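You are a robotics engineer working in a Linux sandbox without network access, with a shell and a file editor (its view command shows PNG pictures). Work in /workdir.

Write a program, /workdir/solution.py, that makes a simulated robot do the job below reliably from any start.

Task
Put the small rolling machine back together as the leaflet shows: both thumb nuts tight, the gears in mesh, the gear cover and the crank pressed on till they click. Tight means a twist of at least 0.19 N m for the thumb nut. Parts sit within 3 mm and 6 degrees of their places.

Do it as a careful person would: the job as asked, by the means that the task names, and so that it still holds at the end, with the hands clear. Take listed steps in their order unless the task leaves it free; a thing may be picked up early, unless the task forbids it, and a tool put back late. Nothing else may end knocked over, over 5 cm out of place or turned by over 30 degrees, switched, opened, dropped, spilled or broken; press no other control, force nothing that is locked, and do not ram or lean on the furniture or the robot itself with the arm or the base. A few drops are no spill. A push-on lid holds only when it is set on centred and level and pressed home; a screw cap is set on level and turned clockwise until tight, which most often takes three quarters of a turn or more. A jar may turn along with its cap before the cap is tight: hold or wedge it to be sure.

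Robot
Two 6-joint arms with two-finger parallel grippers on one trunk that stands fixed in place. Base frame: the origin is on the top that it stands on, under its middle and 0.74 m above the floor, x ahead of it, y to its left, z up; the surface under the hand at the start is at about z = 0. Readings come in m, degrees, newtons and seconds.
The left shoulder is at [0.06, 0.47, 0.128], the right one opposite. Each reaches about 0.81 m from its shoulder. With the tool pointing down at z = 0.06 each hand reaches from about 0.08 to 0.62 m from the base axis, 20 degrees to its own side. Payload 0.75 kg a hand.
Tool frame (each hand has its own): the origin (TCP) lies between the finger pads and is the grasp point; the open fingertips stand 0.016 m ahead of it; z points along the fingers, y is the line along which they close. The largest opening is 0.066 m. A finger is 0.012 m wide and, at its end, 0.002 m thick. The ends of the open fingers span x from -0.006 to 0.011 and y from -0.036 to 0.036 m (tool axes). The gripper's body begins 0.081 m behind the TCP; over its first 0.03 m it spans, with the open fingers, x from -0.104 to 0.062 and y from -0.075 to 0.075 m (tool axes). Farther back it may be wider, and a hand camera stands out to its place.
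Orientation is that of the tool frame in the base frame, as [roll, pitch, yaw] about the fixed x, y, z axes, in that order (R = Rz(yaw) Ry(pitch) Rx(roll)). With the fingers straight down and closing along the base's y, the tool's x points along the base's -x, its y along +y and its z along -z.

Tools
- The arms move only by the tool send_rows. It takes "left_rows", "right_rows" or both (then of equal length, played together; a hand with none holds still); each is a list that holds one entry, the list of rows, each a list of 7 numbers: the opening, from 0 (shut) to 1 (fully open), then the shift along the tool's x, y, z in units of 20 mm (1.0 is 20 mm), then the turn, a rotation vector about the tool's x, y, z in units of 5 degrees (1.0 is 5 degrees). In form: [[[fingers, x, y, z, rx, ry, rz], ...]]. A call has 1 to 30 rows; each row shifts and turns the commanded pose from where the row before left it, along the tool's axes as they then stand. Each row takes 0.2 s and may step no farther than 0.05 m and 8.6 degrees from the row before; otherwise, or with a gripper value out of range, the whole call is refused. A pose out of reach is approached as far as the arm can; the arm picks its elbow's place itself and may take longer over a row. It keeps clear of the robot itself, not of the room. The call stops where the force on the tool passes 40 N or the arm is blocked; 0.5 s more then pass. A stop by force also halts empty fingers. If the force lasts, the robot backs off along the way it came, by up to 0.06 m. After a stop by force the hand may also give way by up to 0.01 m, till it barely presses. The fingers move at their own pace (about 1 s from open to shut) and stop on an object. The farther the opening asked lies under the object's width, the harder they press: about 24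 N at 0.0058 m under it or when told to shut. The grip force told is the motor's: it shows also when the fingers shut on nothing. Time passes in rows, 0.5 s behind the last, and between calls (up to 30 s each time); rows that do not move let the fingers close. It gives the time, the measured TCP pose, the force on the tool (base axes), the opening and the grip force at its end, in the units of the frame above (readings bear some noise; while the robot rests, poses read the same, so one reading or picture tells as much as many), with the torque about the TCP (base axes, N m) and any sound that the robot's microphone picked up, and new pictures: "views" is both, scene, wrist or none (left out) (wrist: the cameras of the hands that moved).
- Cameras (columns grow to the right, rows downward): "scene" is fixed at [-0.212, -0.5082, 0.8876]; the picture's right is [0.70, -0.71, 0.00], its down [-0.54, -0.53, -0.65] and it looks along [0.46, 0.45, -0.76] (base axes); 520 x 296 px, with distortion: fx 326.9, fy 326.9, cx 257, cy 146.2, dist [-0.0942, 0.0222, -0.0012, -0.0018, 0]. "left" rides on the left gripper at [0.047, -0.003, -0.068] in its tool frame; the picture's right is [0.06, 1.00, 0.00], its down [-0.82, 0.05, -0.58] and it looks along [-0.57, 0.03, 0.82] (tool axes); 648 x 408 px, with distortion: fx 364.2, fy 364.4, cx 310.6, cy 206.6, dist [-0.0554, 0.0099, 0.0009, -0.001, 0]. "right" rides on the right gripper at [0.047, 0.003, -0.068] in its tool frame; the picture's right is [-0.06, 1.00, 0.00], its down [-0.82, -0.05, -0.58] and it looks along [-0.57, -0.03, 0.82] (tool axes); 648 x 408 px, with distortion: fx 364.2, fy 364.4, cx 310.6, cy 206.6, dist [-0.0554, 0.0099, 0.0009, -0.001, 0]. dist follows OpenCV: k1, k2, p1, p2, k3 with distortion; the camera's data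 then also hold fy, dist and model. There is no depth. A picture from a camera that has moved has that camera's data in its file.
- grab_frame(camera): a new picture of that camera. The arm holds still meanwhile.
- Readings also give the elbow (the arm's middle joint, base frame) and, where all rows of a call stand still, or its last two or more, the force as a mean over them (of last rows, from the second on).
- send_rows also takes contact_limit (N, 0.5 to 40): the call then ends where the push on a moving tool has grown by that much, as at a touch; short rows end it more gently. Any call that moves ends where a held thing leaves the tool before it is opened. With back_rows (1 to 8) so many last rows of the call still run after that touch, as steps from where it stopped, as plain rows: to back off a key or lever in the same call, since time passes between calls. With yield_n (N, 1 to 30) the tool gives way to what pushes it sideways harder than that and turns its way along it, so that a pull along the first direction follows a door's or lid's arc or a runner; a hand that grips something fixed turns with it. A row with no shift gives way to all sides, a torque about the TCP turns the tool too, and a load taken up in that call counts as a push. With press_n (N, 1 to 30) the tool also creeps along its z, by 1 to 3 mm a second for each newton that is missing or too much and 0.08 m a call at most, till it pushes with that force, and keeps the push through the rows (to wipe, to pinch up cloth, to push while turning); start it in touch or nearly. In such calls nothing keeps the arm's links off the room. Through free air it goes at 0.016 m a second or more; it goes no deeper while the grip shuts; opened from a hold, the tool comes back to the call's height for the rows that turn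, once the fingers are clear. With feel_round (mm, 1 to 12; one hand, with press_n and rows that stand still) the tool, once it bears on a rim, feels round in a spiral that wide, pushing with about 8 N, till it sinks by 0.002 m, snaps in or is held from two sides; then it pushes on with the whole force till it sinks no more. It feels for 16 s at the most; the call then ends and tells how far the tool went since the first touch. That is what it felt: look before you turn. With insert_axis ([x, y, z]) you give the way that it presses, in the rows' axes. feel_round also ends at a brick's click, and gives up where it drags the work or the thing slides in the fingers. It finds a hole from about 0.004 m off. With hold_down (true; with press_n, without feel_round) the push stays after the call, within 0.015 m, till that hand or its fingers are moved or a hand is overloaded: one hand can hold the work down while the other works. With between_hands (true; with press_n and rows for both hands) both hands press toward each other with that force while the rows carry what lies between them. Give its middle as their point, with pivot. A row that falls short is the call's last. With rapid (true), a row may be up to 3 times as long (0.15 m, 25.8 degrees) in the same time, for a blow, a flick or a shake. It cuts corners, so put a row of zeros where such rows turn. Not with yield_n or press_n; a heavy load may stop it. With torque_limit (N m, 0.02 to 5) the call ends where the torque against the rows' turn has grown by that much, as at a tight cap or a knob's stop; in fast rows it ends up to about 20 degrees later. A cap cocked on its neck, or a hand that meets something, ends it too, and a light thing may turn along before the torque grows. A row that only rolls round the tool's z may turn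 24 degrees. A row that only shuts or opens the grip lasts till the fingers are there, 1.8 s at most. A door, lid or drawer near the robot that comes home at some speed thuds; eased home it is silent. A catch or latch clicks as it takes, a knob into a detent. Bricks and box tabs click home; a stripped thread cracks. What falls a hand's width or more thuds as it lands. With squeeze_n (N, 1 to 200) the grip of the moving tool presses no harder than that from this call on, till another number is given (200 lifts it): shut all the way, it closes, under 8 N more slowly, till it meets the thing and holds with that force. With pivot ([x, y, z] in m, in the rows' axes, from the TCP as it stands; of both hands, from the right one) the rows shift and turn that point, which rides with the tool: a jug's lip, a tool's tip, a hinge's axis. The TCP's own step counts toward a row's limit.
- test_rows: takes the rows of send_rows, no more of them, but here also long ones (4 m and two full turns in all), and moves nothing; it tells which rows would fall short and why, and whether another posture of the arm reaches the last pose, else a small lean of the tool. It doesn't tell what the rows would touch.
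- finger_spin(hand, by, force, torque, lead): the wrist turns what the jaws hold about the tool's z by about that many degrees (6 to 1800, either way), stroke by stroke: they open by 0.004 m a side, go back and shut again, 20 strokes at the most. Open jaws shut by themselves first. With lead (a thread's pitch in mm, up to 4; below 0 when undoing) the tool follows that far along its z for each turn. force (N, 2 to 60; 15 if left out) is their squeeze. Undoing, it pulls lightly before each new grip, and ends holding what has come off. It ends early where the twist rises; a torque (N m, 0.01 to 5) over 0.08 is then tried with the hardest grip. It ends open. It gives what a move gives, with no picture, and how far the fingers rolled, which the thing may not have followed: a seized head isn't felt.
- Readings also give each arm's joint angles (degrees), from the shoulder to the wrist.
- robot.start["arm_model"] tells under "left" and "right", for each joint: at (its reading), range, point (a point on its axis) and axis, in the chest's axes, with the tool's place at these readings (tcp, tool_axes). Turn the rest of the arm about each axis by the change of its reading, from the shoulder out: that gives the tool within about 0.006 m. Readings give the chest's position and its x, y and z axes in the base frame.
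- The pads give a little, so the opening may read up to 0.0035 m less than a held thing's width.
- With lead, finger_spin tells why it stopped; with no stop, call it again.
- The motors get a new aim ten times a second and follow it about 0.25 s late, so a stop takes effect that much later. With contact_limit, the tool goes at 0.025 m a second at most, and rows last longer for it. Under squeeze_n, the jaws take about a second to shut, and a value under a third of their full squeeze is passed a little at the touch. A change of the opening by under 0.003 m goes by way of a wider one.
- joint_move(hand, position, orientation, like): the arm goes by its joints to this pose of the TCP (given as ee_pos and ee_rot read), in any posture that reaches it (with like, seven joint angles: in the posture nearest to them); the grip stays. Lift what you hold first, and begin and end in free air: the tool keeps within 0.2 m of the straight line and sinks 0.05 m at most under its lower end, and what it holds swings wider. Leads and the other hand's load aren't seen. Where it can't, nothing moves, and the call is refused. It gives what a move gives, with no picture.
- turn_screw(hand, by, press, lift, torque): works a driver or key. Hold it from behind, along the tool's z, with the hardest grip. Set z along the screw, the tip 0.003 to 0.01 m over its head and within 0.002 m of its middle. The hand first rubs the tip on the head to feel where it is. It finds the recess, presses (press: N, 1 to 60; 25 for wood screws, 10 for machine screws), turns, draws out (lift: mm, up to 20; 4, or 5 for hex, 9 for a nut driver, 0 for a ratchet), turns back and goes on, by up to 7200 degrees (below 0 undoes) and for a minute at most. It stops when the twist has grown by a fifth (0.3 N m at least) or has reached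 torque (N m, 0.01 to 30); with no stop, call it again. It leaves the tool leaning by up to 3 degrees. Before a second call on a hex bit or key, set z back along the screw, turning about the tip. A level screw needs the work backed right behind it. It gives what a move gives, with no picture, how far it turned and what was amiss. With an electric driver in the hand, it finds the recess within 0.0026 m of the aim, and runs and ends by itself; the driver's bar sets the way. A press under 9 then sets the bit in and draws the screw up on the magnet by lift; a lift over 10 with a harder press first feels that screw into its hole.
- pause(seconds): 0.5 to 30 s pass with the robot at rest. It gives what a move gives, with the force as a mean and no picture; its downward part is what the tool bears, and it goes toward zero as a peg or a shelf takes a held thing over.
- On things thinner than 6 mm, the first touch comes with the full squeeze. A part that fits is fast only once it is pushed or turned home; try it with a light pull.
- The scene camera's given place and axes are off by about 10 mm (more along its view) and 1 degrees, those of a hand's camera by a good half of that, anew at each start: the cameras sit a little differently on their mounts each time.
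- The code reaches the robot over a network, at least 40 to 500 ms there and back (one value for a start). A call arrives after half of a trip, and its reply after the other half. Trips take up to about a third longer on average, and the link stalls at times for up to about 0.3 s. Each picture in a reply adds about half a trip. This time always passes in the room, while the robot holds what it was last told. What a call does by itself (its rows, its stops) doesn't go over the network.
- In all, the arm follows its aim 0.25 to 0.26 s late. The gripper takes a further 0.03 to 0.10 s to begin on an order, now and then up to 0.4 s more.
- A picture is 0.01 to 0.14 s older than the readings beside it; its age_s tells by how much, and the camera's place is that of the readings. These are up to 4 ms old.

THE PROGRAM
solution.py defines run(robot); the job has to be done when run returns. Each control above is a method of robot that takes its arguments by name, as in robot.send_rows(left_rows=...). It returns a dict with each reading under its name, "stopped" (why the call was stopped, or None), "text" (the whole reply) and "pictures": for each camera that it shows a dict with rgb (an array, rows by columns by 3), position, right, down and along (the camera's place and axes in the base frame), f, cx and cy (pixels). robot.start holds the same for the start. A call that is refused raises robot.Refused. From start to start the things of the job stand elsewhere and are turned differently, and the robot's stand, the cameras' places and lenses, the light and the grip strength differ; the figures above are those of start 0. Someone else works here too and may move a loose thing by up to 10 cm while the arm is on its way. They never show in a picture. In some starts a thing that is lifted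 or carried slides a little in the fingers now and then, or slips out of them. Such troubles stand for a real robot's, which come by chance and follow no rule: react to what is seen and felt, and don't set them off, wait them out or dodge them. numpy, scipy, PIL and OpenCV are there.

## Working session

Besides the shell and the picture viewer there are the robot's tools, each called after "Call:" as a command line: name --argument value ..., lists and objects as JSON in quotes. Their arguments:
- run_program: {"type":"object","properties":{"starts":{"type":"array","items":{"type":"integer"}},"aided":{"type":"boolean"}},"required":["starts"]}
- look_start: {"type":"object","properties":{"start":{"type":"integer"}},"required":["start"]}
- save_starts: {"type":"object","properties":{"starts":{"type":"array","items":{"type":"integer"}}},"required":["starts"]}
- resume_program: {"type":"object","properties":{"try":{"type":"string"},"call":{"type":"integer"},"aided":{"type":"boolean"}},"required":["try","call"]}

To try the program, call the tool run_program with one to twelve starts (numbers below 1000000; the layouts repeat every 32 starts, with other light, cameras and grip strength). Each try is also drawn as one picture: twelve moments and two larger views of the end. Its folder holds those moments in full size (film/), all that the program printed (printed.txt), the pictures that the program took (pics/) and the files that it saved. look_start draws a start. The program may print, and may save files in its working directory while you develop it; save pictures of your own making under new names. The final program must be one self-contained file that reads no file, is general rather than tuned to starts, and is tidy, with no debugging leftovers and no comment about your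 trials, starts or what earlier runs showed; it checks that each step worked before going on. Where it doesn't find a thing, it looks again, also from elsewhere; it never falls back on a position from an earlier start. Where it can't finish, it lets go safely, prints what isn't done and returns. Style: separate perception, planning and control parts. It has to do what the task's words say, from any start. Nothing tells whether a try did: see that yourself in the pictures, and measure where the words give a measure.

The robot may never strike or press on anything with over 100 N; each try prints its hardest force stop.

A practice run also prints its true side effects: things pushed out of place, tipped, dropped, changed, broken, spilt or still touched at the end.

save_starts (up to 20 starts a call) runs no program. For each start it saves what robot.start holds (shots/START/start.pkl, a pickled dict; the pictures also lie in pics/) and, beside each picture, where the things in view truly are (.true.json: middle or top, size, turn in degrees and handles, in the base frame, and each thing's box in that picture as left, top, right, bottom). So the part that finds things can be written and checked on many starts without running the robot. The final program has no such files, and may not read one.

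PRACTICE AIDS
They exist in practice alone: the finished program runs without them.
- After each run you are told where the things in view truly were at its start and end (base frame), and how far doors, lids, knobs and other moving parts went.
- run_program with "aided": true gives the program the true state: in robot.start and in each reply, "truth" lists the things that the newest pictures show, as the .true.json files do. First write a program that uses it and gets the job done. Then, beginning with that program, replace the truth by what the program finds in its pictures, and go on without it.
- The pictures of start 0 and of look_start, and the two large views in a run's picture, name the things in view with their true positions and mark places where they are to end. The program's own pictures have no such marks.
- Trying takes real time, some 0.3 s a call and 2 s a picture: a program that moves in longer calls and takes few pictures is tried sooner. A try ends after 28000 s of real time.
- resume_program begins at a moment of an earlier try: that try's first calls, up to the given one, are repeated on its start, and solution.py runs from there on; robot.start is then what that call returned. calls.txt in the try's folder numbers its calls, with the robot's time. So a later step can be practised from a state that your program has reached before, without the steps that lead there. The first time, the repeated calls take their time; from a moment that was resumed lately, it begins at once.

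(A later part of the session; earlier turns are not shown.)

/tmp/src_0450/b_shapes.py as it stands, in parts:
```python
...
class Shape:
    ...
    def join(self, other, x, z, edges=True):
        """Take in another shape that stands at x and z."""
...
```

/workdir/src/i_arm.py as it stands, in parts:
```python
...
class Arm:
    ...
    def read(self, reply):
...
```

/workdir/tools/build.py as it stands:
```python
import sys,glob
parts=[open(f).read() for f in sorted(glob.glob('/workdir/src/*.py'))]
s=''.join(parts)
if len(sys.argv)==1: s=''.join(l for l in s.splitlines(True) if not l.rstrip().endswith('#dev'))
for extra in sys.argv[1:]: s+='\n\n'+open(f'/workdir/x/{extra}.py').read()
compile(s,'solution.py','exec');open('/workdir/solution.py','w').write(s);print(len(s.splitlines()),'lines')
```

```bash
cd /workdir && cat src/e_scan.py
```

```text
# ---------------------------------------------------------------------------
# Perception: finding things anywhere on the table
# ---------------------------------------------------------------------------

def sheet_of(xs, ys):
    """A grid of points on the table."""
    return np.stack(np.meshgrid(xs, ys, [0.0], indexing="ij"), -1)[:, :, 0]


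class Overhead:
    """A picture's edges as they would lie on level planes, to slide outlines over."""

    CELL, LAYER, HALF, MARGIN = 1.5 * MM, 4 * MM, 190, 80

    def __init__(self, picture):
        self.picture = picture
        eye, along = picture.pose[:3, 3], picture.pose[:3, 2]
        self.grid = sheet_of(*(eye + 0.8 * eye[2] * along)[:2, None] + np.arange(-self.HALF, self.HALF) * self.CELL)
        wood, seen = (cv2.blur(image, (101, 101)) for image in picture.look_up(picture.colours["wood"], self.grid))
        self.on_table = wood > 0.2 * seen + 0.02
        self.tone = cv2.GaussianBlur(np.sqrt(picture.light) * 255, (0, 0), 0.5)

    @lru_cache(10)
    def layer(self, level):
        points = apply(inv(self.picture.pose), self.grid + level * self.LAYER * Z).astype(np.float32)
        pixels = self.picture.project(points)
        free = cv2.erode(sample(self.picture.free, pixels), np.ones((3, 3))) > 0.99
        tone = sample(self.tone, pixels)
        gy, gx = cv2.Sobel(tone, -1, 1, 0) / 4, cv2.Sobel(tone, -1, 0, 1) / 4
        return edge_channels(gx, gy, 1.0), free

    @lru_cache(100)
    def answer(self, level, sector, signed):
        """How well each cell fits an edge whose normal lies in a sector of 15 degrees, in hundredths."""
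        channels, free = self.layer(level)
        angle, first = (sector * 15 * DEG, 2) if signed else (sector * 30 * DEG, 0)
        fit = np.float32(np.cos(angle)) * channels[..., first] + np.float32(np.sin(angle)) * channels[..., first + 1]
        fit = cv2.blur(cv2.dilate(100 * fit * np.abs(fit), np.ones((3, 3))), (2, 2), anchor=(0, 0))
        return np.pad(np.where(free, fit, 25).astype(np.int16), self.MARGIN)

    def candidates(self, shape, rest, most):
        """(score, pose) where the outline of a thing that rests like this fits best."""
        points, normals, signs = outline(shape, rest)
        middle = (points.min(0) + points.max(0)) / 2 * [1, 1, 0]
        period = shape.period if lean_of(rest) < DEG else 2 * np.pi
        n = int(period * norm((points - middle)[:, :2]).max() / (4 * MM)) + 1
        size = 2 * self.HALF
        best, turns = np.full((size, size), -9999, np.int16), np.zeros((size, size))
        for yaw in np.arange(n) * period / n:
            cells = np.rint((points - middle) @ rot(-yaw * Z) / [self.CELL, self.CELL, self.LAYER]).astype(int)
            sectors = np.rint((normals + yaw) / (15 * DEG)).astype(int) % np.where(signs, 24, 12)
            total = np.zeros((size, size), np.int16)
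            for (i, j, level), sector, sign in zip(cells + [self.MARGIN, self.MARGIN, 0], sectors, signs):
                total += self.answer(level, sector, sign != 0)[i:i + size, j:j + size]
            turns[total > best] = yaw
            best = np.maximum(best, total)
        best, found = best * self.on_table, []
        for _ in range(most):
            i, j = np.unravel_index(best.argmax(), best.shape)
            found.append((best[i, j] / len(points) / 100, upright(self.grid[i, j], turns[i, j]) @ pose(p=-middle) @ rest))
            best[max(i - 10, 0):i + 11, max(j - 10, 0):j + 11] = 0
        return found


def outline(shape, rest, most=64):
    """Points, directions of the normals and signs of the level edges that a resting thing shows from above."""
    eye = apply(inv(rest), 5 * Z)
    points, tangents, signs = shape.edges(eye)
    hidden = sum(shape.hides(points, apply(inv(rest), [np.cos(a), np.sin(a), 2]), -0.35 * MM) for a in range(6))
    hidden[len(shape.facing(eye).points):] = 0
    keep = np.flatnonzero((np.abs(tangents @ rest[2, :3]) < 0.3) & (hidden < 2))
    keep = keep[np.unique(np.linspace(0, len(keep) - 1, most).astype(int))]
    tangents = tangents[keep] @ rest[:3, :3].T
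    return apply(rest, points[keep]), np.arctan2(-tangents[:, 0], tangents[:, 1]), signs[keep]


def silhouette(picture, things):
    """The pixels that these things cover."""
    inside = np.zeros(picture.free.shape, np.uint8)
    for thing in things:
        for solid in thing.shape.solid_corners:
            corners = apply(inv(picture.pose) @ thing.pose, solid)
            if np.all(corners[:, 2] > 0.3 * norm(corners)):
                cv2.fillConvexPoly(inside, cv2.convexHull(np.rint(picture.project(corners)).astype(np.int32)), 1)
    return inside


def stands_free(picture, thing, known):
    """Whether a thing is mostly in view, with bare wood or known things round it."""
    if picture.shows(apply(thing.pose, thing.shape.points)).mean() < 0.6:
        return False
    gap = cv2.distanceTransform(1 - silhouette(picture, [thing]), cv2.DIST_L2, 3)
    gap *= norm(thing.middle - picture.pose[:3, 3]) / picture.focal[0]
    band = (gap > 4 * MM) & (gap < 12 * MM) & (silhouette(picture, known) == 0)
    return picture.colours["wood"][band].sum() >= 0.35 * picture.free[band].sum()


def has_its_tint(picture, thing):
    if thing.shape not in TINTS:
        return True
    inside = silhouette(picture, [thing]) * picture.free > 0
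    red, green, blue = np.median(picture.light[inside], 0) + 1e-3 if inside.any() else np.ones(3)
    tint = np.array(TINTS[thing.shape])
    return np.all(np.abs(np.log([red / green, blue / green, green / 0.25]) - tint) < [0.4, 0.5, 1.0] + 0.4 * np.abs(tint))


def is_new(thing, known):
    """Whether a thing takes other room than the known things do."""
    skin = thing.skin[::3]
    return all(np.mean(other.distance(skin) < 1.5 * MM) < 0.5 for other in known)


def on_top(thing, way, known):
    """A thing raised along a way until it is out of the known things; None if that is far."""
    sight, skin = way / way[2], thing.skin[::3]
    known = [other for other in known if other.distance(skin).min() < 0.03]
    for height in np.arange(0, 0.045, 2 * MM):
        if all(np.mean(other.distance(skin + height * sight) < -MM) < 0.03 for other in known):
            return Thing(thing.shape, pose(p=height * sight) @ thing.pose)
    return None


def rest_spread(shape, T, across, up=1.5, lean=0.4, turn=3):
    """The spread of a resting thing whose place is known to so many mm."""
    thing = Thing(shape, T)
    turn = 0 if shape.period == 0 and lean_of(T) < DEG else 8 if shape is GEAR else turn
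    return spread_about(inv(T) @ pose(p=[*thing.middle[:2], thing.heights[0]]), across, across, up, lean, lean, turn)


def loose_spread(thing, eye):
    """The spread of a thing whose outline was matched as if on the table; it may lie on another, or lean on it."""
    sight = unit(eye - thing.middle)
    across = unit(np.cross(sight, X))
    pivot = inv(thing.pose) @ pose(np.c_[across, np.cross(sight, across), sight], thing.middle)
    turn = 3 + 4 * MM / thing.shape.size / DEG
    return spread_about(pivot, 2.5, 2.5, 9, turn + 3, turn + 3, turn)


def sightings(overhead, shape, rest, spread_of, known=(), least=0.62):
    """Fits of the things of one shape that a picture seems to show, apart from known things."""
    picture, fits = overhead.picture, []
    for score, T in overhead.candidates(shape, rest, 3 if shape.corners.max() > 0.03 else 6):
        near = [other for other in known if other.distance(T[:3, 3]) < 0.25]
        thing = on_top(Thing(shape, T), picture.pose[:3, 3] - T[:3, 3], near) if score > 0.3 else None
        if thing is None or not stands_free(picture, thing, near):
            continue
        fit = locate(picture, shape, thing.pose, spread_of(thing), near)
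        thing.pose = fit.pose
        if fit.support > least and is_new(thing, near) and has_its_tint(picture, thing):
            fits.append(fit)
    return fits


class Search:
    """Gathers the sightings of the parts as they are laid out from many pictures and weighs them."""

    SURE, LIKELY = 0.55, 0.12

    def __init__(self):
        self.hunches = []

    def add(self, picture):
        overhead, sure = Overhead(picture), self.found(self.SURE)
        for shape in self.missing(self.SURE):
            for fit in sightings(overhead, shape, laid_out(shape), lambda thing: rest_spread(shape, thing.pose, 2.5), sure):
                thing, merit = Thing(shape, flat(fit.pose) @ laid_out(shape)), fit.support - 0.6
                if abs((fit.pose - thing.pose)[2, 3]) < 6 * MM:
                    self.hunches.append((thing, merit, merit / norm(thing.middle - picture.pose[:3, 3]) ** 2))

    def found(self, least=LIKELY):
        """The things that were seen well enough, no two in one place and no more than there are."""
        def total(thing):
            return sum(merit for other, merit, _ in self.hunches
                       if other.shape is thing.shape and norm(other.middle - thing.middle) < 15 * MM)

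        chosen = []
        for thing, _, quality in sorted(self.hunches, key=lambda hunch: (-round(total(hunch[0]), 6), -hunch[2])):
            room = sum(other.shape is thing.shape for other in chosen) < LOOSE[thing.shape]
            if room and total(thing) >= least and all(other.distance(thing.middle) > 5 * MM for other in chosen):
                chosen.append(thing)
        return chosen

    def missing(self, least=LIKELY):
        shapes = [thing.shape for thing in self.found(least)]
        return [shape for shape, count in LOOSE.items() if shapes.count(shape) < count]


def column_map(pictures, shape, grid, known=()):
    """For each cell of a grid, how much of the column over it has the colour of a wiper or a tube."""
    hits, seen = 0, 3
    for picture in pictures:
        alike = silhouette(picture, [thing for thing in known if thing.shape in (shape, MAST, FOOT)])
        mask = picture.colours["blue" if shape is WIPER else "black"] & (cv2.dilate(alike, np.ones((7, 7))) == 0)
        for z in (0.035, 0.06, 0.085, 0.108):
            hit, shown = picture.look_up(mask, grid + z * Z)
            hits, seen = hits + hit, seen + shown
    return hits / seen


def standing(pictures, shape, near, known):
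    """Poses in which a wiper or a tube may stand on end within 0.2 m of a place."""
    if shape in (WIPER, TUBE):
        grid = sheet_of(*near[:2, None] + np.arange(-80, 81) * 2.5 * MM)
        columns = cv2.blur(column_map(pictures, shape, grid, known), (2, 2))
        for _ in range(2):
            place = grid.reshape(-1, 3)[columns.argmax()]
            if columns.max() > 0.2:
                yield from (upright(place, yaw) for yaw in np.arange(0, shape.period or 1, 30 * DEG))
            columns *= norm(grid - place) > 18 * MM


def turned(thing):
    """Poses in which a thing rests at the same place, but another way up or round."""
    centre, heading = thing.shape.skin.mean(0), yaw_to(thing.pose[:, 2])
    for rest in resting(thing.shape):
        for yaw in np.arange(0, 2 * np.pi if lean_of(rest) > DEG else thing.shape.period or 1, 30 * DEG):
            T = upright((0, 0, 0), heading + yaw) @ rest
            yield pose(p=(apply(thing.pose, centre) - apply(T, centre)) * [1, 1, 0]) @ T


def resting_fits(picture, shape, guesses, known):
    """Fits of a thing that rests level, on the table or on a known thing, at about these poses."""
    things = [on_top(Thing(shape, T), Z, known) for T in guesses]
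    return [locate(picture, shape, thing.pose, rest_spread(shape, thing.pose, 5, 2, 1.5, 10), known)
            for thing in things if thing]


def hunches(picture, shape, known):
    """Fits of what in a picture may be a lost thing, which can lie any way up."""
    overhead, eye = Overhead(picture), picture.pose[:3, 3]
    fits = [fit for rest in resting(shape)
            for fit in sightings(overhead, shape, rest, lambda thing: loose_spread(thing, eye), known, 0.4)]
    ends = resting_fits(picture, shape, standing([picture], shape, overhead.grid.mean((0, 1)), known), known)
    return fits + [fit for fit in ends if fit.support > 0.4 and is_new(Thing(shape, fit.pose), known)]


def identify(pictures, thing, known):
    """(support, pose) of what fits all the pictures best, at about the place of a hunch."""
    shape, known = thing.shape, [other for other in known if other.distance(thing.middle) < 0.3]
    slack = spread_about(shape.bounds.mean(0), 0.7, 0.7, 0.7, 0.7, 0.7, 0.7)

    def confirm(fit):
        chain = [fit]
        for picture in pictures * 2:
            spread = np.linalg.cholesky(4 * chain[-1].spread @ chain[-1].spread.T + slack @ slack.T)
            chain.append(locate(picture, shape, chain[-1].pose, spread, known))
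        seen = [fit for fit in chain[-len(pictures):] if fit.count > 15]
        found = Thing(shape, chain[-1].pose)
        if len(seen) < 2 or not is_new(found, known) or found.heights[0] < -7 * MM:
            return -np.inf, 0, fit.pose
        return sum(fit.evidence for fit in seen), np.mean([fit.support for fit in seen]), seen[-1].pose

    def best_of(fits, most):
        return [confirm(fit) for fit in sorted(fits, key=lambda fit: -fit.evidence)[:most]]

    results = [(-np.inf, 0, thing.pose)]
    for picture in pictures:
        results += best_of([fit for fit in hunches(picture, shape, known)
                            if norm(Thing(shape, fit.pose).middle - thing.middle) < 0.03 + shape.size / 2], 3)
    guesses = list(turned(Thing(shape, max(results, key=lambda result: result[0])[2])))
    guesses += standing(pictures, shape, thing.middle, known)
    for picture in pictures:
        results += best_of(resting_fits(picture, shape, guesses, known), 3)
    return max(results, key=lambda result: result[0])[1:]


def rack_guesses(pictures, racked):
    """Likely poses of the rack, from where blue wipers and black tubes stand."""
    cell, margin = 3 * MM, 30
    grid = sheet_of(np.arange(-0.1, 0.65, cell), np.arange(-0.3, 0.7, cell))
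    columns = {shape: np.pad(cv2.dilate(column_map(pictures, shape, grid), np.ones((3, 3))), margin)
               for shape in (WIPER, TUBE)}
    guesses = []
    for yaw in np.arange(0, 360, 2) * DEG:
        total = 0
        for shape, place in racked:
            if shape in columns:
                i, j = np.rint(rot(yaw * Z) @ place * MM / cell).astype(int)[:2] + margin
                total = total + columns[shape][i:i + grid.shape[0], j:j + grid.shape[1]] * (1 + (shape is WIPER))
        guesses.append((np.max(total), upright(grid.reshape(-1, 3)[np.argmax(total)], yaw)))
    chosen = []
    for _, T in sorted(guesses, key=lambda guess: -guess[0]):
        if all(abs(wrap(yaw_of(T) - yaw_of(other))) > 20 * DEG for other in chosen):
            chosen.append(T)
    return chosen[:3]


class TableMap:
    """Where the pictures have shown bare table, and what follows for wall, leaflets and clutter."""

    CELL = 4 * MM
    XS, YS = np.arange(-0.2, 0.8, CELL), np.arange(-0.8, 0.8, CELL)
    NEAREST_LEAFLET, NEAREST_WALL = 0.41, 0.57

    def __init__(self):
        self.grid = sheet_of(self.XS, self.YS)
        self.wood, self.seen = np.zeros((2,) + self.grid.shape[:2])

    def add(self, picture, things):
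        wood, seen = picture.look_up(picture.colours["wood"], self.grid)
        eye = picture.pose[:3, 3]
        seen *= norm(self.grid - eye) < 0.52
        cells = seen > 0
        for thing in things:
            seen[cells] *= ~thing.hides(self.grid[cells], eye)
        self.wood += wood * seen
        self.seen += seen

    def covered(self, things, margin):
        """The cells under things or within a margin of them."""
        image = np.zeros(self.wood.shape, np.uint8)
        for thing in things:
            cells = (apply(thing.pose, thing.shape.corners)[:, 1::-1] - [self.YS[0], self.XS[0]]) / self.CELL
            cv2.fillConvexPoly(image, cv2.convexHull(np.rint(cells).astype(np.int32)), 1)
        return cv2.distanceTransform(1 - image, cv2.DIST_L2, 3) * self.CELL <= margin

    def clear(self, things):
        """Count the places of these things as table: they are allowed for as things."""
        cells = self.covered(things, 16 * MM)
        self.wood[cells] = self.seen[cells] = 1

    @property
    def bare(self):
        return self.wood > 0.4 * self.seen + 0.3

    def wall(self):
        """How far to the left the table is known to reach."""
        bare = cv2.morphologyEx(self.bare.astype(np.uint8), cv2.MORPH_OPEN, np.ones((5, 5)))
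        rows = bare[(self.XS > 0.15) & (self.XS < 0.6)].sum(0) >= 15
        return max(self.NEAREST_WALL, self.YS[rows].max(initial=0))

    def leaflet_front(self):
        """For each y, the x at which a leaflet may begin."""
        bare = cv2.morphologyEx(self.bare.astype(np.uint8), cv2.MORPH_OPEN, np.ones((5, 5)))
        bare[self.XS < self.NEAREST_LEAFLET] = 1
        blocked = cv2.dilate(bare, np.ones((12, 1)), anchor=(0, 0)) == 0
        blocked[-1] = True
        return self.XS[blocked.argmax(0)]

    def obstacles(self):
        """Points on the leaning leaflets, and over whatever else is not bare table."""
        front = self.leaflet_front()
        foot = np.c_[cv2.erode(front[None], np.ones((1, 3)))[0], self.YS, 0 * front][::3]
        leaflets = [foot + z * np.array([LEAFLET_LEAN, 0, 1]) for z in np.linspace(0, LEAFLET_HEIGHT, 15)]
        strange = cv2.erode(((self.seen > 0.5) & ~self.bare).astype(np.uint8), np.ones((2, 2))) > 0
        strange &= (self.XS[:, None] < front - 0.01) & (self.XS[:, None] > 0.0) & (self.YS < -0.25)
        low = self.grid[::2, ::2][strange[::2, ::2]]
        far = sheet_of(np.arange(0.17, 0.45, 0.025), np.arange(-0.8, -0.42, 0.025)).reshape(-1, 3)
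        return np.vstack(leaflets + [low + z * Z for z in (0.015, 0.04)] + [far + z * Z for z in (0.07, 0.115)])

    def room(self, things):
        """A function that tells how much bare table there is round the places under points."""
        free = (self.bare & ~self.covered(things, 0)).astype(np.uint8)
        room = cv2.distanceTransform(cv2.morphologyEx(free, cv2.MORPH_CLOSE, np.ones((2, 2))), cv2.DIST_L2, 3)
        return lambda points: self.CELL * sample(room, (points[..., 1::-1] - [self.YS[0], self.XS[0]]) / self.CELL)
```

```bash
cd /workdir && cat > /tmp/t2.py <<'E'
import re,glob,numpy as np,collections
D=collections.defaultdict(list)
for d in sorted(glob.glob('runs/04[6-9]*')+glob.glob('runs/05*')):
    try: L=open(d+'/log.txt').read().splitlines()
    except: continue
    for l in L:
        w=l.split()
        if len(w)>2 and w[1]=='CHECK':
            n=[float(x) for x in re.findall(r'-?\d+\.\d*',l)]
            name=' '.join(x for x in w[2:4] if x[0].isalpha())
            if n[0]>.5: D[name].append((np.hypot(n[1],n[2]),np.hypot(n[4],n[5]),n[3],d[5:],w[0]))
for k,v in D.items():
    a=np.array([x[:3] for x in v]);print(k,len(v),'lat p50 %.1f p95 %.1f max %.1f'%(*np.percentile(a[:,0],[50,95]),a[:,0].max()),'lean p95 %.1f max %.1f'%(np.percentile(a[:,1],95),a[:,1].max()),[(x[3],x[4],round(x[0],1),round(x[1],1),x[2]) for x in v if x[0]>3 or x[1]>6][:8])
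E
python /tmp/t2.py
```

```text
long roller 28 lat p50 0.7 p95 1.4 max 1.6 lean p95 0.9 max 1.1 []
short roller 28 lat p50 0.7 p95 1.2 max 2.4 lean p95 1.1 max 1.1 []
blue wiper 156 lat p50 0.4 p95 2.6 max 4.6 lean p95 5.6 max 9.1 [('052_start19', '250', np.float64(4.2), np.float64(5.2), 15.12), ('052_start22', '308', np.float64(4.6), np.float64(9.0), -0.23), ('052_start22', '311', np.float64(4.6), np.float64(9.1), 0.6), ('052_start22', '313', np.float64(2.0), np.float64(6.5), 12.97), ('052_start22', '315', np.float64(3.8), np.float64(8.4), 2.32), ('052_start22', '329', np.float64(2.6), np.float64(9.1), 2.51), ('052_start22', '353', np.float64(2.5), np.float64(8.7), -0.31), ('052_start22', '374', np.float64(2.6), np.float64(8.8), -0.33)]
spacer tube 47 lat p50 0.4 p95 0.8 max 1.0 lean p95 0.9 max 1.2 []
side plate 24 lat p50 0.6 p95 0.8 max 1.1 lean p95 2.8 max 2.8 []
nylon bush 32 lat p50 0.4 p95 0.8 max 1.0 lean p95 1.2 max 1.3 []
thumb nut 32 lat p50 0.9 p95 1.6 max 1.9 lean p95 1.4 max 1.5 []
brass gear 29 lat p50 0.4 p95 0.9 max 1.0 lean p95 1.2 max 1.4 []
gear cover 14 lat p50 0.6 p95 0.9 max 1.0 lean p95 1.1 max 1.2 []
crank 13 lat p50 0.7 p95 1.4 max 1.5 lean p95 1.8 max 2.2 []
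```

```bash
cd /workdir && python tools/build.py pk dev e10 && python tools/lint.py | grep -v "unused local" | tail -5
```

```text
3022 lines
unused globals ['io', 'os', 'run', 'true_pose', 'types']
unused method Pk persistent_id
unused method Pk reducer_override
unused method U persistent_load
3022 lines; over 120: [540, 964, 1047, 1091, 1152, 1362, 1564, 1593, 1700, 1703, 1708, 1723, 1767, 1788, 1828, 1835, 2231, 2237, 2239, 2248, 2355, 2391, 2393, 2428, 2433, 2452, 2456, 2474, 2480, 2534, 2666, 2687, 2710, 2722, 2764, 2935, 2937, 2940, 2941, 2949, 2963, 2969, 2977, 2982, 2989, 2994, 2996, 3002, 3006]
```

Call:
run_program --starts '[83,48,50,54,13,14,33,34]' --aided true

```text
start 83: the program ran to its end; ended at 1501 s after 901 calls; force stops 0; side effects: none; picture: runs/053_start83/film.png
truly, at the start (base frame, m): end housing middle [0.399, 0.272, 0.078], turned 95.0 degrees; long roller middle [0.276, 0.414, 0.093], turned -109.0 degrees; short roller middle [0.256, 0.357, 0.085], turned -109.0 degrees; side plate middle [0.398, 0.005, 0.015], turned -84.0 degrees; blue wiper middle [0.208, 0.432, 0.066], turned -109.0 degrees; spacer tube middle [0.236, 0.3, 0.075], turned -109.0 degrees; nylon bush middle [0.367, 0.137, 0.007], turned 28.0 degrees; brass gear middle [0.234, -0.191, 0.005], turned -86.0 degrees; blue wiper middle [0.19, 0.38, 0.066], turned -109.0 degrees; spacer tube middle [0.17, 0.323, 0.075], turned -109.0 degrees; nylon bush middle [0.186, 0.109, 0.007], turned -76.0 degrees; brass gear middle [0.14, 0.089, 0.005], turned -113.0 degrees; thumb nut middle [0.117, -0.123, 0.009], turned -152.0 degrees; thumb nut middle [0.182, 0.215, 0.009], turned 96.0 degrees; gear cover middle [0.253, -0.003, 0.013],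 turned 52.0 degrees; crank middle [0.278, 0.15, 0.018], turned -105.0 degrees
truly, at the end (base frame, m): end housing middle [0.392, 0.271, 0.078], turned 91.0 degrees; long roller middle [0.392, 0.285, 0.099], turned -151.0 degrees; short roller middle [0.393, 0.259, 0.091], turned -152.0 degrees; side plate middle [0.392, 0.271, 0.139], turned -89.0 degrees; blue wiper middle [0.393, 0.239, 0.074], turned 91.0 degrees; spacer tube middle [0.391, 0.325, 0.081], turned -137.0 degrees; blue wiper middle [0.392, 0.303, 0.074], turned -89.0 degrees; spacer tube middle [0.393, 0.217, 0.081], turned -118.0 degrees; thumb nut middle [0.393, 0.217, 0.15], turned -156.0 degrees; thumb nut middle [0.391, 0.325, 0.15], turned 67.0 degrees; gear cover middle [0.392, 0.271, 0.155], turned 91.0 degrees; crank middle [0.392, 0.317, 0.187], turned 91.0 degrees; clear barrel middle [0.29, -0.46, 0.056], turned -90.0 degrees; knurled head middle [0.28, -0.38, 0.011], turned -90.0 degrees; pine parts block middle [0.219, 0.37, 0.02], turned -109.0 degrees; extruder leaflet middle [0.564, -0.6, 0.133], turned -90.0 degrees

start 48: the program ran to its end; ended at 1453 s after 809 calls; force stops 0; side effects: none; picture: runs/053_start48/film.png
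truly, at the start (base frame, m): end housing middle [0.235, 0.057, 0.078], turned 24.0 degrees; long roller middle [0.304, 0.402, 0.093], turned -104.0 degrees; short roller middle [0.29, 0.343, 0.085], turned -104.0 degrees; side plate middle [0.368, -0.099, 0.015], turned -65.0 degrees; blue wiper middle [0.236, 0.418, 0.066], turned -104.0 degrees; spacer tube middle [0.276, 0.285, 0.075], turned -104.0 degrees; nylon bush middle [0.096, -0.061, 0.007], turned 141.0 degrees; brass gear middle [0.395, 0.079, 0.005], turned -6.0 degrees; blue wiper middle [0.222, 0.36, 0.066], turned -104.0 degrees; spacer tube middle [0.208, 0.302, 0.075], turned -104.0 degrees; nylon bush middle [0.244, -0.157, 0.007], turned -33.0 degrees; brass gear middle [0.226, -0.227, 0.005], turned 36.0 degrees; thumb nut middle [0.067, -0.132, 0.009], turned 15.0 degrees; thumb nut middle [0.158, 0.168, 0.009], turned 15.0 degrees; gear cover middle [0.399, -0.23, 0.013], turned 164.0 degrees; crank middle [0.368, 0.175, 0.018], turned 168.0 degrees
truly, at the end (base frame, m): end housing middle [0.229, 0.061, 0.078], turned 24.0 degrees; long roller middle [0.242, 0.067, 0.099], turned 130.0 degrees; short roller middle [0.217, 0.056, 0.091], turned 129.0 degrees; side plate middle [0.229, 0.062, 0.139], turned 24.0 degrees; blue wiper middle [0.2, 0.048, 0.074], turned 24.0 degrees; spacer tube middle [0.278, 0.084, 0.081], turned -36.0 degrees; blue wiper middle [0.259, 0.075, 0.074], turned -155.0 degrees; spacer tube middle [0.18, 0.039, 0.081], turned 158.0 degrees; thumb nut middle [0.18, 0.039, 0.15], turned -40.0 degrees; gear cover middle [0.229, 0.062, 0.155], turned -156.0 degrees; crank middle [0.272, 0.081, 0.187], turned 25.0 degrees; clear barrel middle [0.29, -0.51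, 0.056], turned -90.0 degrees; knurled head middle [0.28, -0.43, 0.011], turned -90.0 degrees; teal end cap middle [0.27, -0.365, 0.008], turned 90.0 degrees; pine parts block middle [0.254, 0.353, 0.02], turned -103.0 degrees; white piston middle [0.19, -0.39, 0.008], turned -90.0 degrees

start 50: the program ran to its end; ended at 1787 s after 953 calls; force stops 0; side effects: none; picture: runs/053_start50/film.png
truly, at the start (base frame, m): end housing middle [0.332, 0.062, 0.078], turned -19.0 degrees; long roller middle [0.307, 0.381, 0.093], turned -90.0 degrees; short roller middle [0.308, 0.321, 0.085], turned -90.0 degrees; side plate middle [0.356, -0.113, 0.015], turned -107.0 degrees; blue wiper middle [0.237, 0.38, 0.066], turned -90.0 degrees; spacer tube middle [0.308, 0.261, 0.075], turned -90.0 degrees; brass gear middle [0.221, 0.175, 0.005], turned -69.0 degrees; blue wiper middle [0.238, 0.32, 0.066], turned -90.0 degrees; spacer tube middle [0.238, 0.26, 0.075], turned -90.0 degrees; brass gear middle [0.155, -0.105, 0.005], turned 163.0 degrees; thumb nut middle [0.214, -0.221, 0.009], turned -175.0 degrees; thumb nut middle [0.052, -0.117, 0.009], turned 35.0 degrees; gear cover middle [0.229, -0.13, 0.013], turned 76.0 degrees; crank middle [0.413, 0.25, 0.018], turned 90.0 degrees; pine rest middle [0.356, -0.113, 0.006], turned -107.0 degrees; rolling machine leaflet middle [0.563, 0.003, 0.133], turned -88.0 degrees
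truly, at the end (base frame, m): end housing middle [0.343, 0.083, 0.078], turned -3.0 degrees; long roller middle [0.357, 0.083, 0.099], turned -109.0 degrees; short roller middle [0.33, 0.084, 0.091], turned -64.0 degrees; side plate middle [0.344, 0.083, 0.139], turned -3.0 degrees; blue wiper middle [0.311, 0.085, 0.074], turned -1.0 degrees; spacer tube middle [0.397, 0.08, 0.081], turned 150.0 degrees; blue wiper middle [0.376, 0.082, 0.074], turned -2.0 degrees; spacer tube middle [0.289, 0.086, 0.081], turned -43.0 degrees; thumb nut middle [0.289, 0.086, 0.15], turned 168.0 degrees; thumb nut middle [0.397, 0.081, 0.15], turned 85.0 degrees; gear cover middle [0.344, 0.083, 0.155], turned 177.0 degrees; crank middle [0.39, 0.081, 0.187], turned -2.0 degrees; clear barrel middle [0.29, -0.51, 0.056], turned -90.0 degrees; knurled head middle [0.28, -0.43, 0.011], turned -90.0 degrees; pine parts block middle [0.271, 0.321, 0.02], turned -90.0 degrees; white piston middle [0.19, -0.39, 0.008], turned -90.0 degrees

start 54: the program ran to its end; ended at 1574 s after 923 calls; force stops 0; side effects: none; picture: runs/053_start54/film.png
truly, at the start (base frame, m): end housing middle [0.318, 0.026, 0.078], turned 80.0 degrees; long roller middle [0.233, 0.398, 0.093], turned -84.0 degrees; short roller middle [0.24, 0.339, 0.085], turned -84.0 degrees; side plate middle [0.427, -0.067, 0.015], turned -93.0 degrees; blue wiper middle [0.164, 0.391, 0.066], turned -84.0 degrees; spacer tube middle [0.247, 0.279, 0.075], turned -84.0 degrees; nylon bush middle [0.159, 0.066, 0.007], turned 99.0 degrees; brass gear middle [0.292, -0.149, 0.005], turned -22.0 degrees; blue wiper middle [0.17, 0.331, 0.066], turned -84.0 degrees; spacer tube middle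 [0.177, 0.271, 0.075], turned -84.0 degrees; nylon bush middle [0.201, 0.056, 0.007], turned 108.0 degrees; brass gear middle [0.405, 0.097, 0.005], turned 2.0 degrees; thumb nut middle [0.4, -0.205, 0.009], turned 151.0 degrees; thumb nut middle [0.132, -0.299, 0.009], turned -149.0 degrees; gear cover middle [0.262, -0.25, 0.013], turned -161.0 degrees; crank middle [0.395, 0.203, 0.018], turned -103.0 degrees
truly, at the end (base frame, m): end housing middle [0.276, 0.071, 0.078], turned 10.0 degrees; long roller middle [0.289, 0.073, 0.099], turned 145.0 degrees; short roller middle [0.263, 0.069, 0.091], turned -50.0 degrees; side plate middle [0.277, 0.071, 0.139], turned -170.0 degrees; blue wiper middle [0.245, 0.065, 0.074], turned -170.0 degrees; spacer tube middle [0.33, 0.08, 0.081], turned 158.0 degrees; blue wiper middle [0.308, 0.076, 0.074], turned 11.0 degrees; spacer tube middle [0.223, 0.062, 0.081], turned 35.0 degrees; thumb nut middle [0.223, 0.062, 0.15], turned 147.0 degrees; thumb nut middle [0.329, 0.08, 0.15], turned 78.0 degrees; gear cover middle [0.277, 0.071, 0.155], turned 10.0 degrees; crank middle [0.322, 0.079, 0.187], turned 11.0 degrees; clear barrel middle [0.34, -0.51, 0.056], turned -90.0 degrees; knurled head middle [0.33, -0.43, 0.011], turned -90.0 degrees; teal end cap middle [0.32, -0.365, 0.008], turned 90.0 degrees; white piston middle [0.24, -0.39, 0.008], turned -90.0 degrees

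start 13: the program ran to its end; ended at 1440 s after 869 calls; force stops 0; side effects: none; picture: runs/053_start13/film.png
truly, at the start (base frame, m): end housing middle [0.312, 0.095, 0.078], turned 80.0 degrees; long roller middle [0.342, 0.385, 0.093], turned -72.0 degrees; short roller middle [0.36, 0.328, 0.085], turned -72.0 degrees; side plate middle [0.399, -0.061, 0.015], turned -88.0 degrees; blue wiper middle [0.275, 0.363, 0.066], turned -72.0 degrees; spacer tube middle [0.379, 0.271, 0.075], turned -72.0 degrees; nylon bush middle [0.447, -0.234, 0.007], turned -174.0 degrees; brass gear middle [0.226, 0.16, 0.005], turned -43.0 degrees; blue wiper middle [0.294, 0.306, 0.066], turned -72.0 degrees; spacer tube middle [0.313, 0.249, 0.075], turned -72.0 degrees; nylon bush middle [0.389, 0.084, 0.007], turned -80.0 degrees; brass gear middle [0.139, 0.076, 0.005], turned 92.0 degrees; thumb nut middle [0.221, -0.041, 0.009], turned -130.0 degrees; thumb nut middle [0.439, -0.155, 0.009], turned -178.0 degrees; gear cover middle [0.221, -0.27, 0.013], turned 170.0 degrees; crank middle [0.208, 0.056, 0.018], turned -103.0 degrees
truly, at the end (base frame, m): end housing middle [0.307, 0.097, 0.078], turned 75.0 degrees; long roller middle [0.31, 0.11, 0.099], turned -120.0 degrees; short roller middle [0.303, 0.085, 0.091], turned -150.0 degrees; side plate middle [0.306, 0.097, 0.139], turned 75.0 degrees; blue wiper middle [0.315, 0.129, 0.074], turned 75.0 degrees; spacer tube middle [0.321, 0.149, 0.081], turned -129.0 degrees; blue wiper middle [0.299, 0.066, 0.074], turned -105.0 degrees; spacer tube middle [0.293, 0.045, 0.081], turned -137.0 degrees; thumb nut middle [0.321, 0.15, 0.15], turned 176.0 degrees; thumb nut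 middle [0.293, 0.045, 0.15], turned 156.0 degrees; gear cover middle [0.306, 0.097, 0.155], turned 75.0 degrees; crank middle [0.319, 0.142, 0.187], turned 75.0 degrees; clear barrel middle [0.29, -0.51, 0.056], turned -90.0 degrees; knurled head middle [0.28, -0.43, 0.011], turned -90.0 degrees; teal end cap middle [0.27, -0.365, 0.008], turned 90.0 degrees; pine parts block middle [0.325, 0.32, 0.02], turned -71.0 degrees

start 14: the program ran to its end; ended at 1549 s after 912 calls; force stops 0; side effects: none; picture: runs/053_start14/film.png
truly, at the start (base frame, m): end housing middle [0.258, 0.059, 0.078], turned 38.0 degrees; long roller middle [0.189, 0.36, 0.093], turned -53.0 degrees; short roller middle [0.225, 0.312, 0.085], turned -53.0 degrees; side plate middle [0.429, -0.061, 0.015], turned -86.0 degrees; blue wiper middle [0.133, 0.317, 0.066], turned -53.0 degrees; spacer tube middle [0.262, 0.264, 0.075], turned -53.0 degrees; nylon bush middle [0.34, -0.276, 0.007], turned -47.0 degrees; brass gear middle [0.375, 0.114, 0.005], turned 1.0 degrees; blue wiper middle [0.17, 0.27, 0.066], turned -53.0 degrees; spacer tube middle [0.206, 0.222, 0.075], turned -53.0 degrees; nylon bush middle [0.107, 0.004, 0.007], turned -59.0 degrees; brass gear middle [0.369, 0.29, 0.005], turned -53.0 degrees; thumb nut middle [0.355, -0.101, 0.009], turned 95.0 degrees; thumb nut middle [0.284, -0.102, 0.009], turned 44.0 degrees; gear cover middle [0.301, -0.191, 0.013], turned 140.0 degrees; crank middle [0.439, 0.202, 0.018], turned 149.0 degrees
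truly, at the end (base frame, m): end housing middle [0.255, 0.061, 0.078], turned 33.0 degrees; long roller middle [0.266, 0.069, 0.099], turned -105.0 degrees; short roller middle [0.244, 0.054, 0.091], turned -162.0 degrees; side plate middle [0.254, 0.062, 0.139], turned 33.0 degrees; blue wiper middle [0.282, 0.079, 0.074], turned 33.0 degrees; spacer tube middle [0.3, 0.091, 0.081], turned 17.0 degrees; blue wiper middle [0.228, 0.044, 0.074], turned -147.0 degrees; spacer tube middle [0.209, 0.032, 0.081], turned -132.0 degrees; thumb nut middle [0.209, 0.032, 0.15], turned 103.0 degrees; thumb nut middle [0.3, 0.09, 0.15], turned 21.0 degrees; gear cover middle [0.254, 0.062, 0.155], turned 33.0 degrees; crank middle [0.294, 0.087, 0.187], turned 34.0 degrees; clear barrel middle [0.34, -0.46, 0.056], turned -90.0 degrees; knurled head middle [0.33, -0.38, 0.011], turned -90.0 degrees; seal ring middle [0.24, -0.405, 0.004], turned -90.0 degrees; brass die middle [0.24, -0.47, 0.006], turned -90.0 degrees

start 33: the program ran to its end; ended at 1481 s after 836 calls; force stops 0; side effects: none; picture: runs/053_start33/film.png
truly, at the start (base frame, m): end housing middle [0.266, 0.06, 0.078], turned -100.0 degrees; long roller middle [0.276, 0.415, 0.093], turned -71.0 degrees; short roller middle [0.296, 0.358, 0.085], turned -71.0 degrees; side plate middle [0.318, -0.108, 0.015], turned -107.0 degrees; blue wiper middle [0.21, 0.392, 0.066], turned -71.0 degrees; spacer tube middle [0.315, 0.301, 0.075], turned -71.0 degrees; nylon bush middle [0.217, -0.067, 0.007], turned 115.0 degrees; brass gear middle [0.324, 0.184, 0.005], turned -103.0 degrees; blue wiper middle [0.229, 0.336, 0.066], turned -71.0 degrees; spacer tube middle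 [0.249, 0.279, 0.075], turned -71.0 degrees; nylon bush middle [0.156, 0.069, 0.007], turned -66.0 degrees; brass gear middle [0.405, 0.031, 0.005], turned 25.0 degrees; thumb nut middle [0.274, 0.181, 0.009], turned 83.0 degrees; gear cover middle [0.312, -0.245, 0.013], turned -74.0 degrees; crank middle [0.401, 0.221, 0.018], turned 95.0 degrees; pine rest middle [0.318, -0.108, 0.006], turned -107.0 degrees
truly, at the end (base frame, m): end housing middle [0.262, 0.063, 0.078], turned -104.0 degrees; long roller middle [0.259, 0.051, 0.099], turned -120.0 degrees; side plate middle [0.262, 0.063, 0.139], turned -104.0 degrees; spacer tube middle [0.249, 0.011, 0.081], turned 44.0 degrees; blue wiper middle [0.254, 0.032, 0.074], turned -104.0 degrees; thumb nut middle [0.249, 0.011, 0.15], turned -125.0 degrees; thumb nut middle [0.276, 0.116, 0.15], turned -76.0 degrees; gear cover middle [0.262, 0.063, 0.155], turned -104.0 degrees; crank middle [0.448, 0.184, 0.009], turned 128.0 degrees; clear barrel middle [0.29, -0.51, 0.056], turned -90.0 degrees; knurled head middle [0.28, -0.43, 0.011], turned -90.0 degrees; teal end cap middle [0.27, -0.365, 0.008], turned 90.0 degrees; pine parts block middle [0.258, 0.35, 0.02], turned -71.0 degrees; white piston middle [0.19, -0.39, 0.008], turned -90.0 degrees; extruder leaflet middle [0.564, -0.65, 0.133], turned -90.0 degrees; pine rest middle [0.319, -0.108, 0.006], turned -108.0 degrees

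start 34: the program ran to its end; ended at 2292 s after 1174 calls; force stops 19, the hardest at 46 N; side effects: none; picture: runs/053_start34/film.png
truly, at the start (base frame, m): end housing middle [0.201, 0.124, 0.078], turned -76.0 degrees; long roller middle [0.244, 0.393, 0.093], turned -101.0 degrees; short roller middle [0.232, 0.334, 0.085], turned -101.0 degrees; side plate middle [0.295, -0.035, 0.015], turned -64.0 degrees; blue wiper middle [0.175, 0.406, 0.066], turned -101.0 degrees; spacer tube middle [0.221, 0.275, 0.075], turned -101.0 degrees; nylon bush middle [0.112, 0.203, 0.007], turned 27.0 degrees; blue wiper middle [0.164, 0.348, 0.066], turned -101.0 degrees; spacer tube middle [0.152, 0.289, 0.075], turned -101.0 degrees; nylon bush middle [0.361, 0.118, 0.007], turned 30.0 degrees; brass gear middle [0.295, 0.089, 0.005], turned 68.0 degrees; thumb nut middle [0.447, -0.123, 0.009], turned 163.0 degrees; thumb nut middle [0.304, -0.206, 0.009], turned -78.0 degrees; gear cover middle [0.093, -0.082, 0.013], turned -85.0 degrees; crank middle [0.217, 0.501, 0.018], turned -154.0 degrees; extruder leaflet middle [0.514, -0.65, 0.133], turned -90.0 degrees
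truly, at the end (base frame, m): end housing middle [0.189, 0.116, 0.078], turned -87.0 degrees; long roller middle [0.19, 0.104, 0.099], turned -174.0 degrees; short roller middle [0.187, 0.129, 0.091], turned 3.0 degrees; side plate middle [0.295, -0.035, 0.015], turned -64.0 degrees; blue wiper middle [0.19, 0.084, 0.074], turned 93.0 degrees; spacer tube middle [0.219, 0.27, 0.075], turned -101.0 degrees; nylon bush middle [0.112, 0.203, 0.007], turned 27.0 degrees; blue wiper middle [0.261, 0.494, 0.003], turned 121.0 degrees; spacer tube middle [0.151, 0.284, 0.075], turned -101.0 degrees; nylon bush middle [0.361, 0.118, 0.007], turned 30.0 degrees; brass gear middle [0.295, 0.089, 0.005], turned 68.0 degrees; thumb nut middle [0.447, -0.123, 0.009], turned 163.0 degrees; thumb nut middle [0.304, -0.206, 0.009], turned -78.0 degrees; gear cover middle [0.093, -0.082, 0.013], turned -85.0 degrees; crank middle [0.217, 0.501, 0.018], turned -155.0 degrees; knurled head middle [0.23, -0.43, 0.011], turned -90.0 degrees
```

```bash
cd /workdir; python tools/sm.py 053 | cut -c1-1500
```

```text
053_start13 |0 L |1 L |2 L9 p26:2 |3 L9 p26:2 |4 L |5 L1 |6 L18 p156:2 |7 L18 |8 R put0 L9 |9 L chk(0.81,-2.5) s7 <anew>@539 s3 |10 R-18 chk(0.88,-1.5) s11 |11 L |12 L9 |13 R9 put0 L8 |14 L18 |15 => done 869 clock 1440 wall 1326 cpu 67 MB 430
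053_start14 |0 L9 |1 L p26:4 |2 L18 |3 L9 p26:2 |4 L1 |5 L |6 R9 |7 L30 p142:12 chk(0.83,-7.2) |8 MISSING@450 ex0.97 FOUND@460 R-9 |9 L-17 p156:2 chk(0.86,-2.9) s8 <anew>@597 s3 |10 R chk(0.81,-2.6) s12 |11 L |12 L9 |13 R-18 |14 L-9 |15 => done 912 clock 1549 wall 1446 cpu 75 MB 444
053_start33 |0 L p26:2 |1 L1 p26:3 |2 L18 p26:2 |3 L-18 |4 L9 |5 L |6 R-9 chk(0.96,2.1) |7 L-8 p183:4,142:2 |8 L9 |9 R chk(0.79,-1.7) s7 <anew>@536 s3 |10 L18 chk(0.89,-2.2) s7 <anew>@665 s3 |11 L-9 |12 L |13 R-18 |14 L #stop@804 DROPPED@804 ex0.76 FOUND@817 <SB no arm can bring the crank to its place fetch<set_in>@823x3 => failed at 14 Trouble('no arm can bring the crank to its place') @ fetch:2328 < set_in:2830 < seat:2814 < do:2803 < assemble:2785 < run:2780 < run:3015 836 clock 1481 wall 1406 cpu 151 MB 468
053_start34 |0 L9 |1 L18 |2 L31 p26:40 <the blue wiper does not go in pass_gate<run>@520 p26:6 <a pose is out of reach joints_for<move>@579 p26:5 <a pose is out of reach joints_for<move>@633 put0 L13 p26:7 |3 MISSING@764 ex0.55 ex0.56 ex0.47 ex0.80 FOUND@794 L34 put90 L42 L30 L42 L30 put0 MISSING@911 ex0.70 FOUND@923 L-53 put0 MISSING@977 ex0.75 FOUND@987 #stop@1000x3 L41 #stop@1019x2 L29 <SB the blue wiper could not be picked up fetch<set_in>@1023 L41 #stop@1041x3 L29 #stop@1073x2 L41 #stop@1090x2 L30 #stop@1106x4 L12 #stop@1124x2 L42 #stop@1128 L-6 #thud@1148 DROPPED@1148 ex0.91 FOUND@1161 <SB no arm can bring the blue wiper to its pla fetch<set_in>@1167x2 => failed at 3 Trouble('no arm can bring the blue wiper to its place') @ fetch:2328 < set_in:2830 < seat:2814 < do:2803 < assemble:2785 < run:2780 < run:3015 1174 clock 2292 wall 2052 cpu 620 MB 433
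053_start48 |0 L1 |1 L |2 L18 chk(0.66,3.7) chk(0.87,9.2) <nudge>@177x2 |3 L9 chk(0.75,-1.7) |4 L |5 L9 |6 R18 |7 L9 chk(0.65,-7.3) |8 R-9 |9 L chk(0.87,-1.9) s8 <anew>@512 s3 |10 R chk(0.86,-2.1) s11 |11 L |12 R-9 |13 R-18 |14 L |15 => done 809 clock 1453 wall 1276 cpu 64 MB 468
053_start50 |0 L |1 L |2 L9 chk(0.74,-2.1) chk(0.72,-3.0) |3 L-9 chk(0.74,-2.3) chk(0.74,-2.2) |4 L18 chk(0.85,-2.2) |5 L |6 R put0 L p156:2 |7 L-9 chk(0.90,-1.8) |8 L9 chk(0.93,-1.6) |9 L-8 chk(0.89,-2.9) s24 <anew>@616 s3 |10 R-18 ex0.77 FOUND@694 <the machine is not seen from over the plac inspect<run>@694 chk(0.80,-1.9) s7 <anew>@795 s3 |11 L |12 L-9 chk(0.87,-1.8) |13 L-18 |14 L |15 => done 953 clock 1787 wall 1575 cpu 80 MB 411
053_start54 |0 L1 |1 L9 chk(0.69,-3.4) |2 L24 |3 L18 |4 L1 |5 L18 |6 R-9 p140:6 |7 L-9 |8 L-9 |9 R9 put0 L9 chk(0.85,-1.6) s7 <anew>@519x3 s1 <anew>@556 s3 |10 R ex0.82 FOUND@625 <the machine is not seen from over the plac inspect<run>@625 <the thumb nut cannot be set in as it is he inspect<run>@625x2 put0 R-9 p156:2 chk(0.88,-2.0) s7 <anew>@743 s3 |11 L9 |12 R-18 |13 R36 |14 L |15 <nudge>@913x2 => done 923 clock 1574 wall 1486 cpu 94 MB 409
053_start83 |0 L |1 L |2 L9 p26:2 |3 L3 |4 L |5 L9 |6 L p140:6 |7 L9 p142:3 |8 L9 |9 L DROPPED@417 ex0.85 FOUND@429 L1 chk(0.84,-2.1) s11 |10 L-8 s7 <anew>@654 s3 |11 L |12 R put0 L9 |13 L |14 L p183:9 |15 chk(0.76,-2.1) => done 901 clock 1501 wall 1435 cpu 80 MB 419
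```

```bash
cd /workdir && cat tools/hmove.py | head -20; python tools/hmove.py 053 3 | cut -c1-400
```

```text
# when does the housing move (aided runs)? hmove.py 050
import sys,glob,pickle,numpy as np
for d in sorted(glob.glob('/workdir/runs/%s*'%sys.argv[1])):
    S=pickle.load(open(d+'/shots.pkl','rb'));L=[l.split() for l in open(d+'/log.txt') if l.strip()]
    last=None;print(d[-12:])
    for s in S:
        h=[t for t in s['truth'] if t['name']=='end housing']
        if not h: continue
        p=np.r_[np.array(h[0]['centre'][:2])*1e3,h[0]['yaw']]
        if last is not None:
            dp=p-last[0];dp[2]=(dp[2]+180)%360-180
            if np.abs(dp).max()>float(sys.argv[2]):
                ev=[' '.join(w[1:4]) +('*' if 'torque grew' in ' '.join(w) or 'twist' in ' '.join(w) else '') for w in L if w[0].isdigit() and last[1]<=int(w[0])<=s['n'] and w[1] in('stroke','STATE','PECK','seat','NOTE','pick')]
                print('  ',last[1],s['n'],dp.round(1),ev[-4:])
        last=(p,s['n'])
/053_start13
/053_start14
/053_start33
/053_start34
   665 680 [-6. -4. -6.] ['PECK 26 [']
   680 709 [-6. -4. -5.] ['PECK 26 [', 'PECK 26 [', 'PECK 26 [']
/053_start48
/053_start50
/053_start54
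   510 519 [-52.   8. -48.] ["stroke 331 {'torque_limit':", 'NOTE anew 0']
   519 522 [-3.  6. -1.] ['NOTE anew 0']
   547 556 [ 12.  23. -17.] ["stroke 29 {'torque_limit':*", 'NOTE anew 0']
/053_start83
```

```bash
cd /workdir && grep -n "stroke\|anew\|nut at" runs/053_start54/log.txt | cut -c1-170 | sed -n 1,45p
```

```text
260:454 stroke plans ['1.5', 'inf'] (23, np.float64(8.537736562175269e-07))
262:457    nut at [330.14  83.64 146.79]
263:457 anew 0 [ -4.79  -1.   -32.85]
266:460    nut at [330.    83.63 146.19]
268:463    nut at [330.53  83.46 147.09]
269:467   stroke 330 {'torque_limit': 0.15}  [-0.02  0.06  0.04] [ 1.2 -1.9  0.1] 0.0232
271:471    nut at [330.63  83.93 146.3 ]
272:475   stroke 330 {'torque_limit': 0.15}  [0.14 0.07 0.09] [-1.8  1.8 -2.3] 0.0228
274:479    nut at [330.86  84.47 145.41]
275:483   stroke 330 {'torque_limit': 0.15}  [0.08 0.02 0.04] [ 0.  -0.2  3.2] 0.0228
277:487    nut at [331.15  84.24 144.65]
278:490   stroke 331 {'torque_limit': 0.15}  [ 0.14 -0.13  0.07] [-1.4  1.3 -1.1] 0.0228
280:494    nut at [330.84  84.29 143.87]
281:497   stroke 330 {'torque_limit': 0.15}  [ 0.1  -0.04  0.05] [-0.5 -3.   0.9] 0.0229
283:501    nut at [330.67  84.86 142.62]
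284:506   stroke 330 {'torque_limit': 0.15}  [-0.09  0.02  0.06] [ 1.7 -1.8  0.3] 0.0229
286:510    nut at [330.35  84.87 141.82]
287:515   stroke 331 {'torque_limit': 0.15}  [-0.12  0.03  0.21] [-4.2 -5.7  0.5] 0.0219
289:519 NOTE anew 0 [-4.52 -5.4  -3.61]
293:530 NOTE anew 1 [ 8.51  6.82 -7.34]
297:541 NOTE anew 2 [ 8.11  4.87 -6.97]
302:553   stroke 29 {'torque_limit': 0.15} stopped in row 5 (left hand): the torque grew by t [ 0.01  0.05 -0.18] [ 0.1 -1.3  2.6] 0.0229
304:556    nut at [331.62  84.4  140.6 ]
305:556 NOTE anew 0 [-9.87 -5.2  -8.59]
308:559    nut at [331.97  84.58 140.95]
310:562    nut at [331.69  84.56 140.44]
312:568   stroke 33 {'torque_limit': 0.22} stopped in row 15 (left hand): the torque grew by  [ 0.08  0.06 -0.06] [ 0.5 -1.1  4. ] 0.0231
314:571    nut at [331.75  84.5  141.23]
316:576   stroke 34 {'torque_limit': 0.22} stopped in row 15 (left hand): the torque grew by  [-0.01  0.01 -0.07] [-0.1 -0.7  2.8] 0.0229
318:579    nut at [332.21  83.78 141.02]
319:585   stroke 27 {}  [-0.05  0.    0.01] [-2.1  1.4 -6.1] 0.0231
322:590    nut at [332.07  84.05 140.16]
369:673 stroke plans ['1.3', '4.7'] (22, np.float64(0.0))
371:677    nut at [226.43  63.24 146.49]
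372:677 anew 0 [  3.11   3.27 -31.09]
375:680    nut at [226.2   63.08 147.13]
377:683    nut at [226.18  63.   147.54]
378:686   stroke 315 {'torque_limit': 0.15}  [-0.04  0.13  0.04] [-0.4  2.   0.2] 0.0238
380:690    nut at [225.61  64.8  146.75]
381:695   stroke 315 {'torque_limit': 0.15}  [-0.16  0.02  0.03] [ 0.6 -0.4 -1.1] 0.0228
383:699    nut at [225.36  65.17 145.76]
384:704   stroke 315 {'torque_limit': 0.15}  [-0.03  0.08  0.03] [ 0.7 -1.9 -0.9] 0.0229
386:708    nut at [225.16  65.25 144.87]
387:714   stroke 315 {'torque_limit': 0.15}  [-0.08  0.04  0.02] [0.2 2.2 0.7] 0.0237
389:718    nut at [225.06  65.02 144.04]
```

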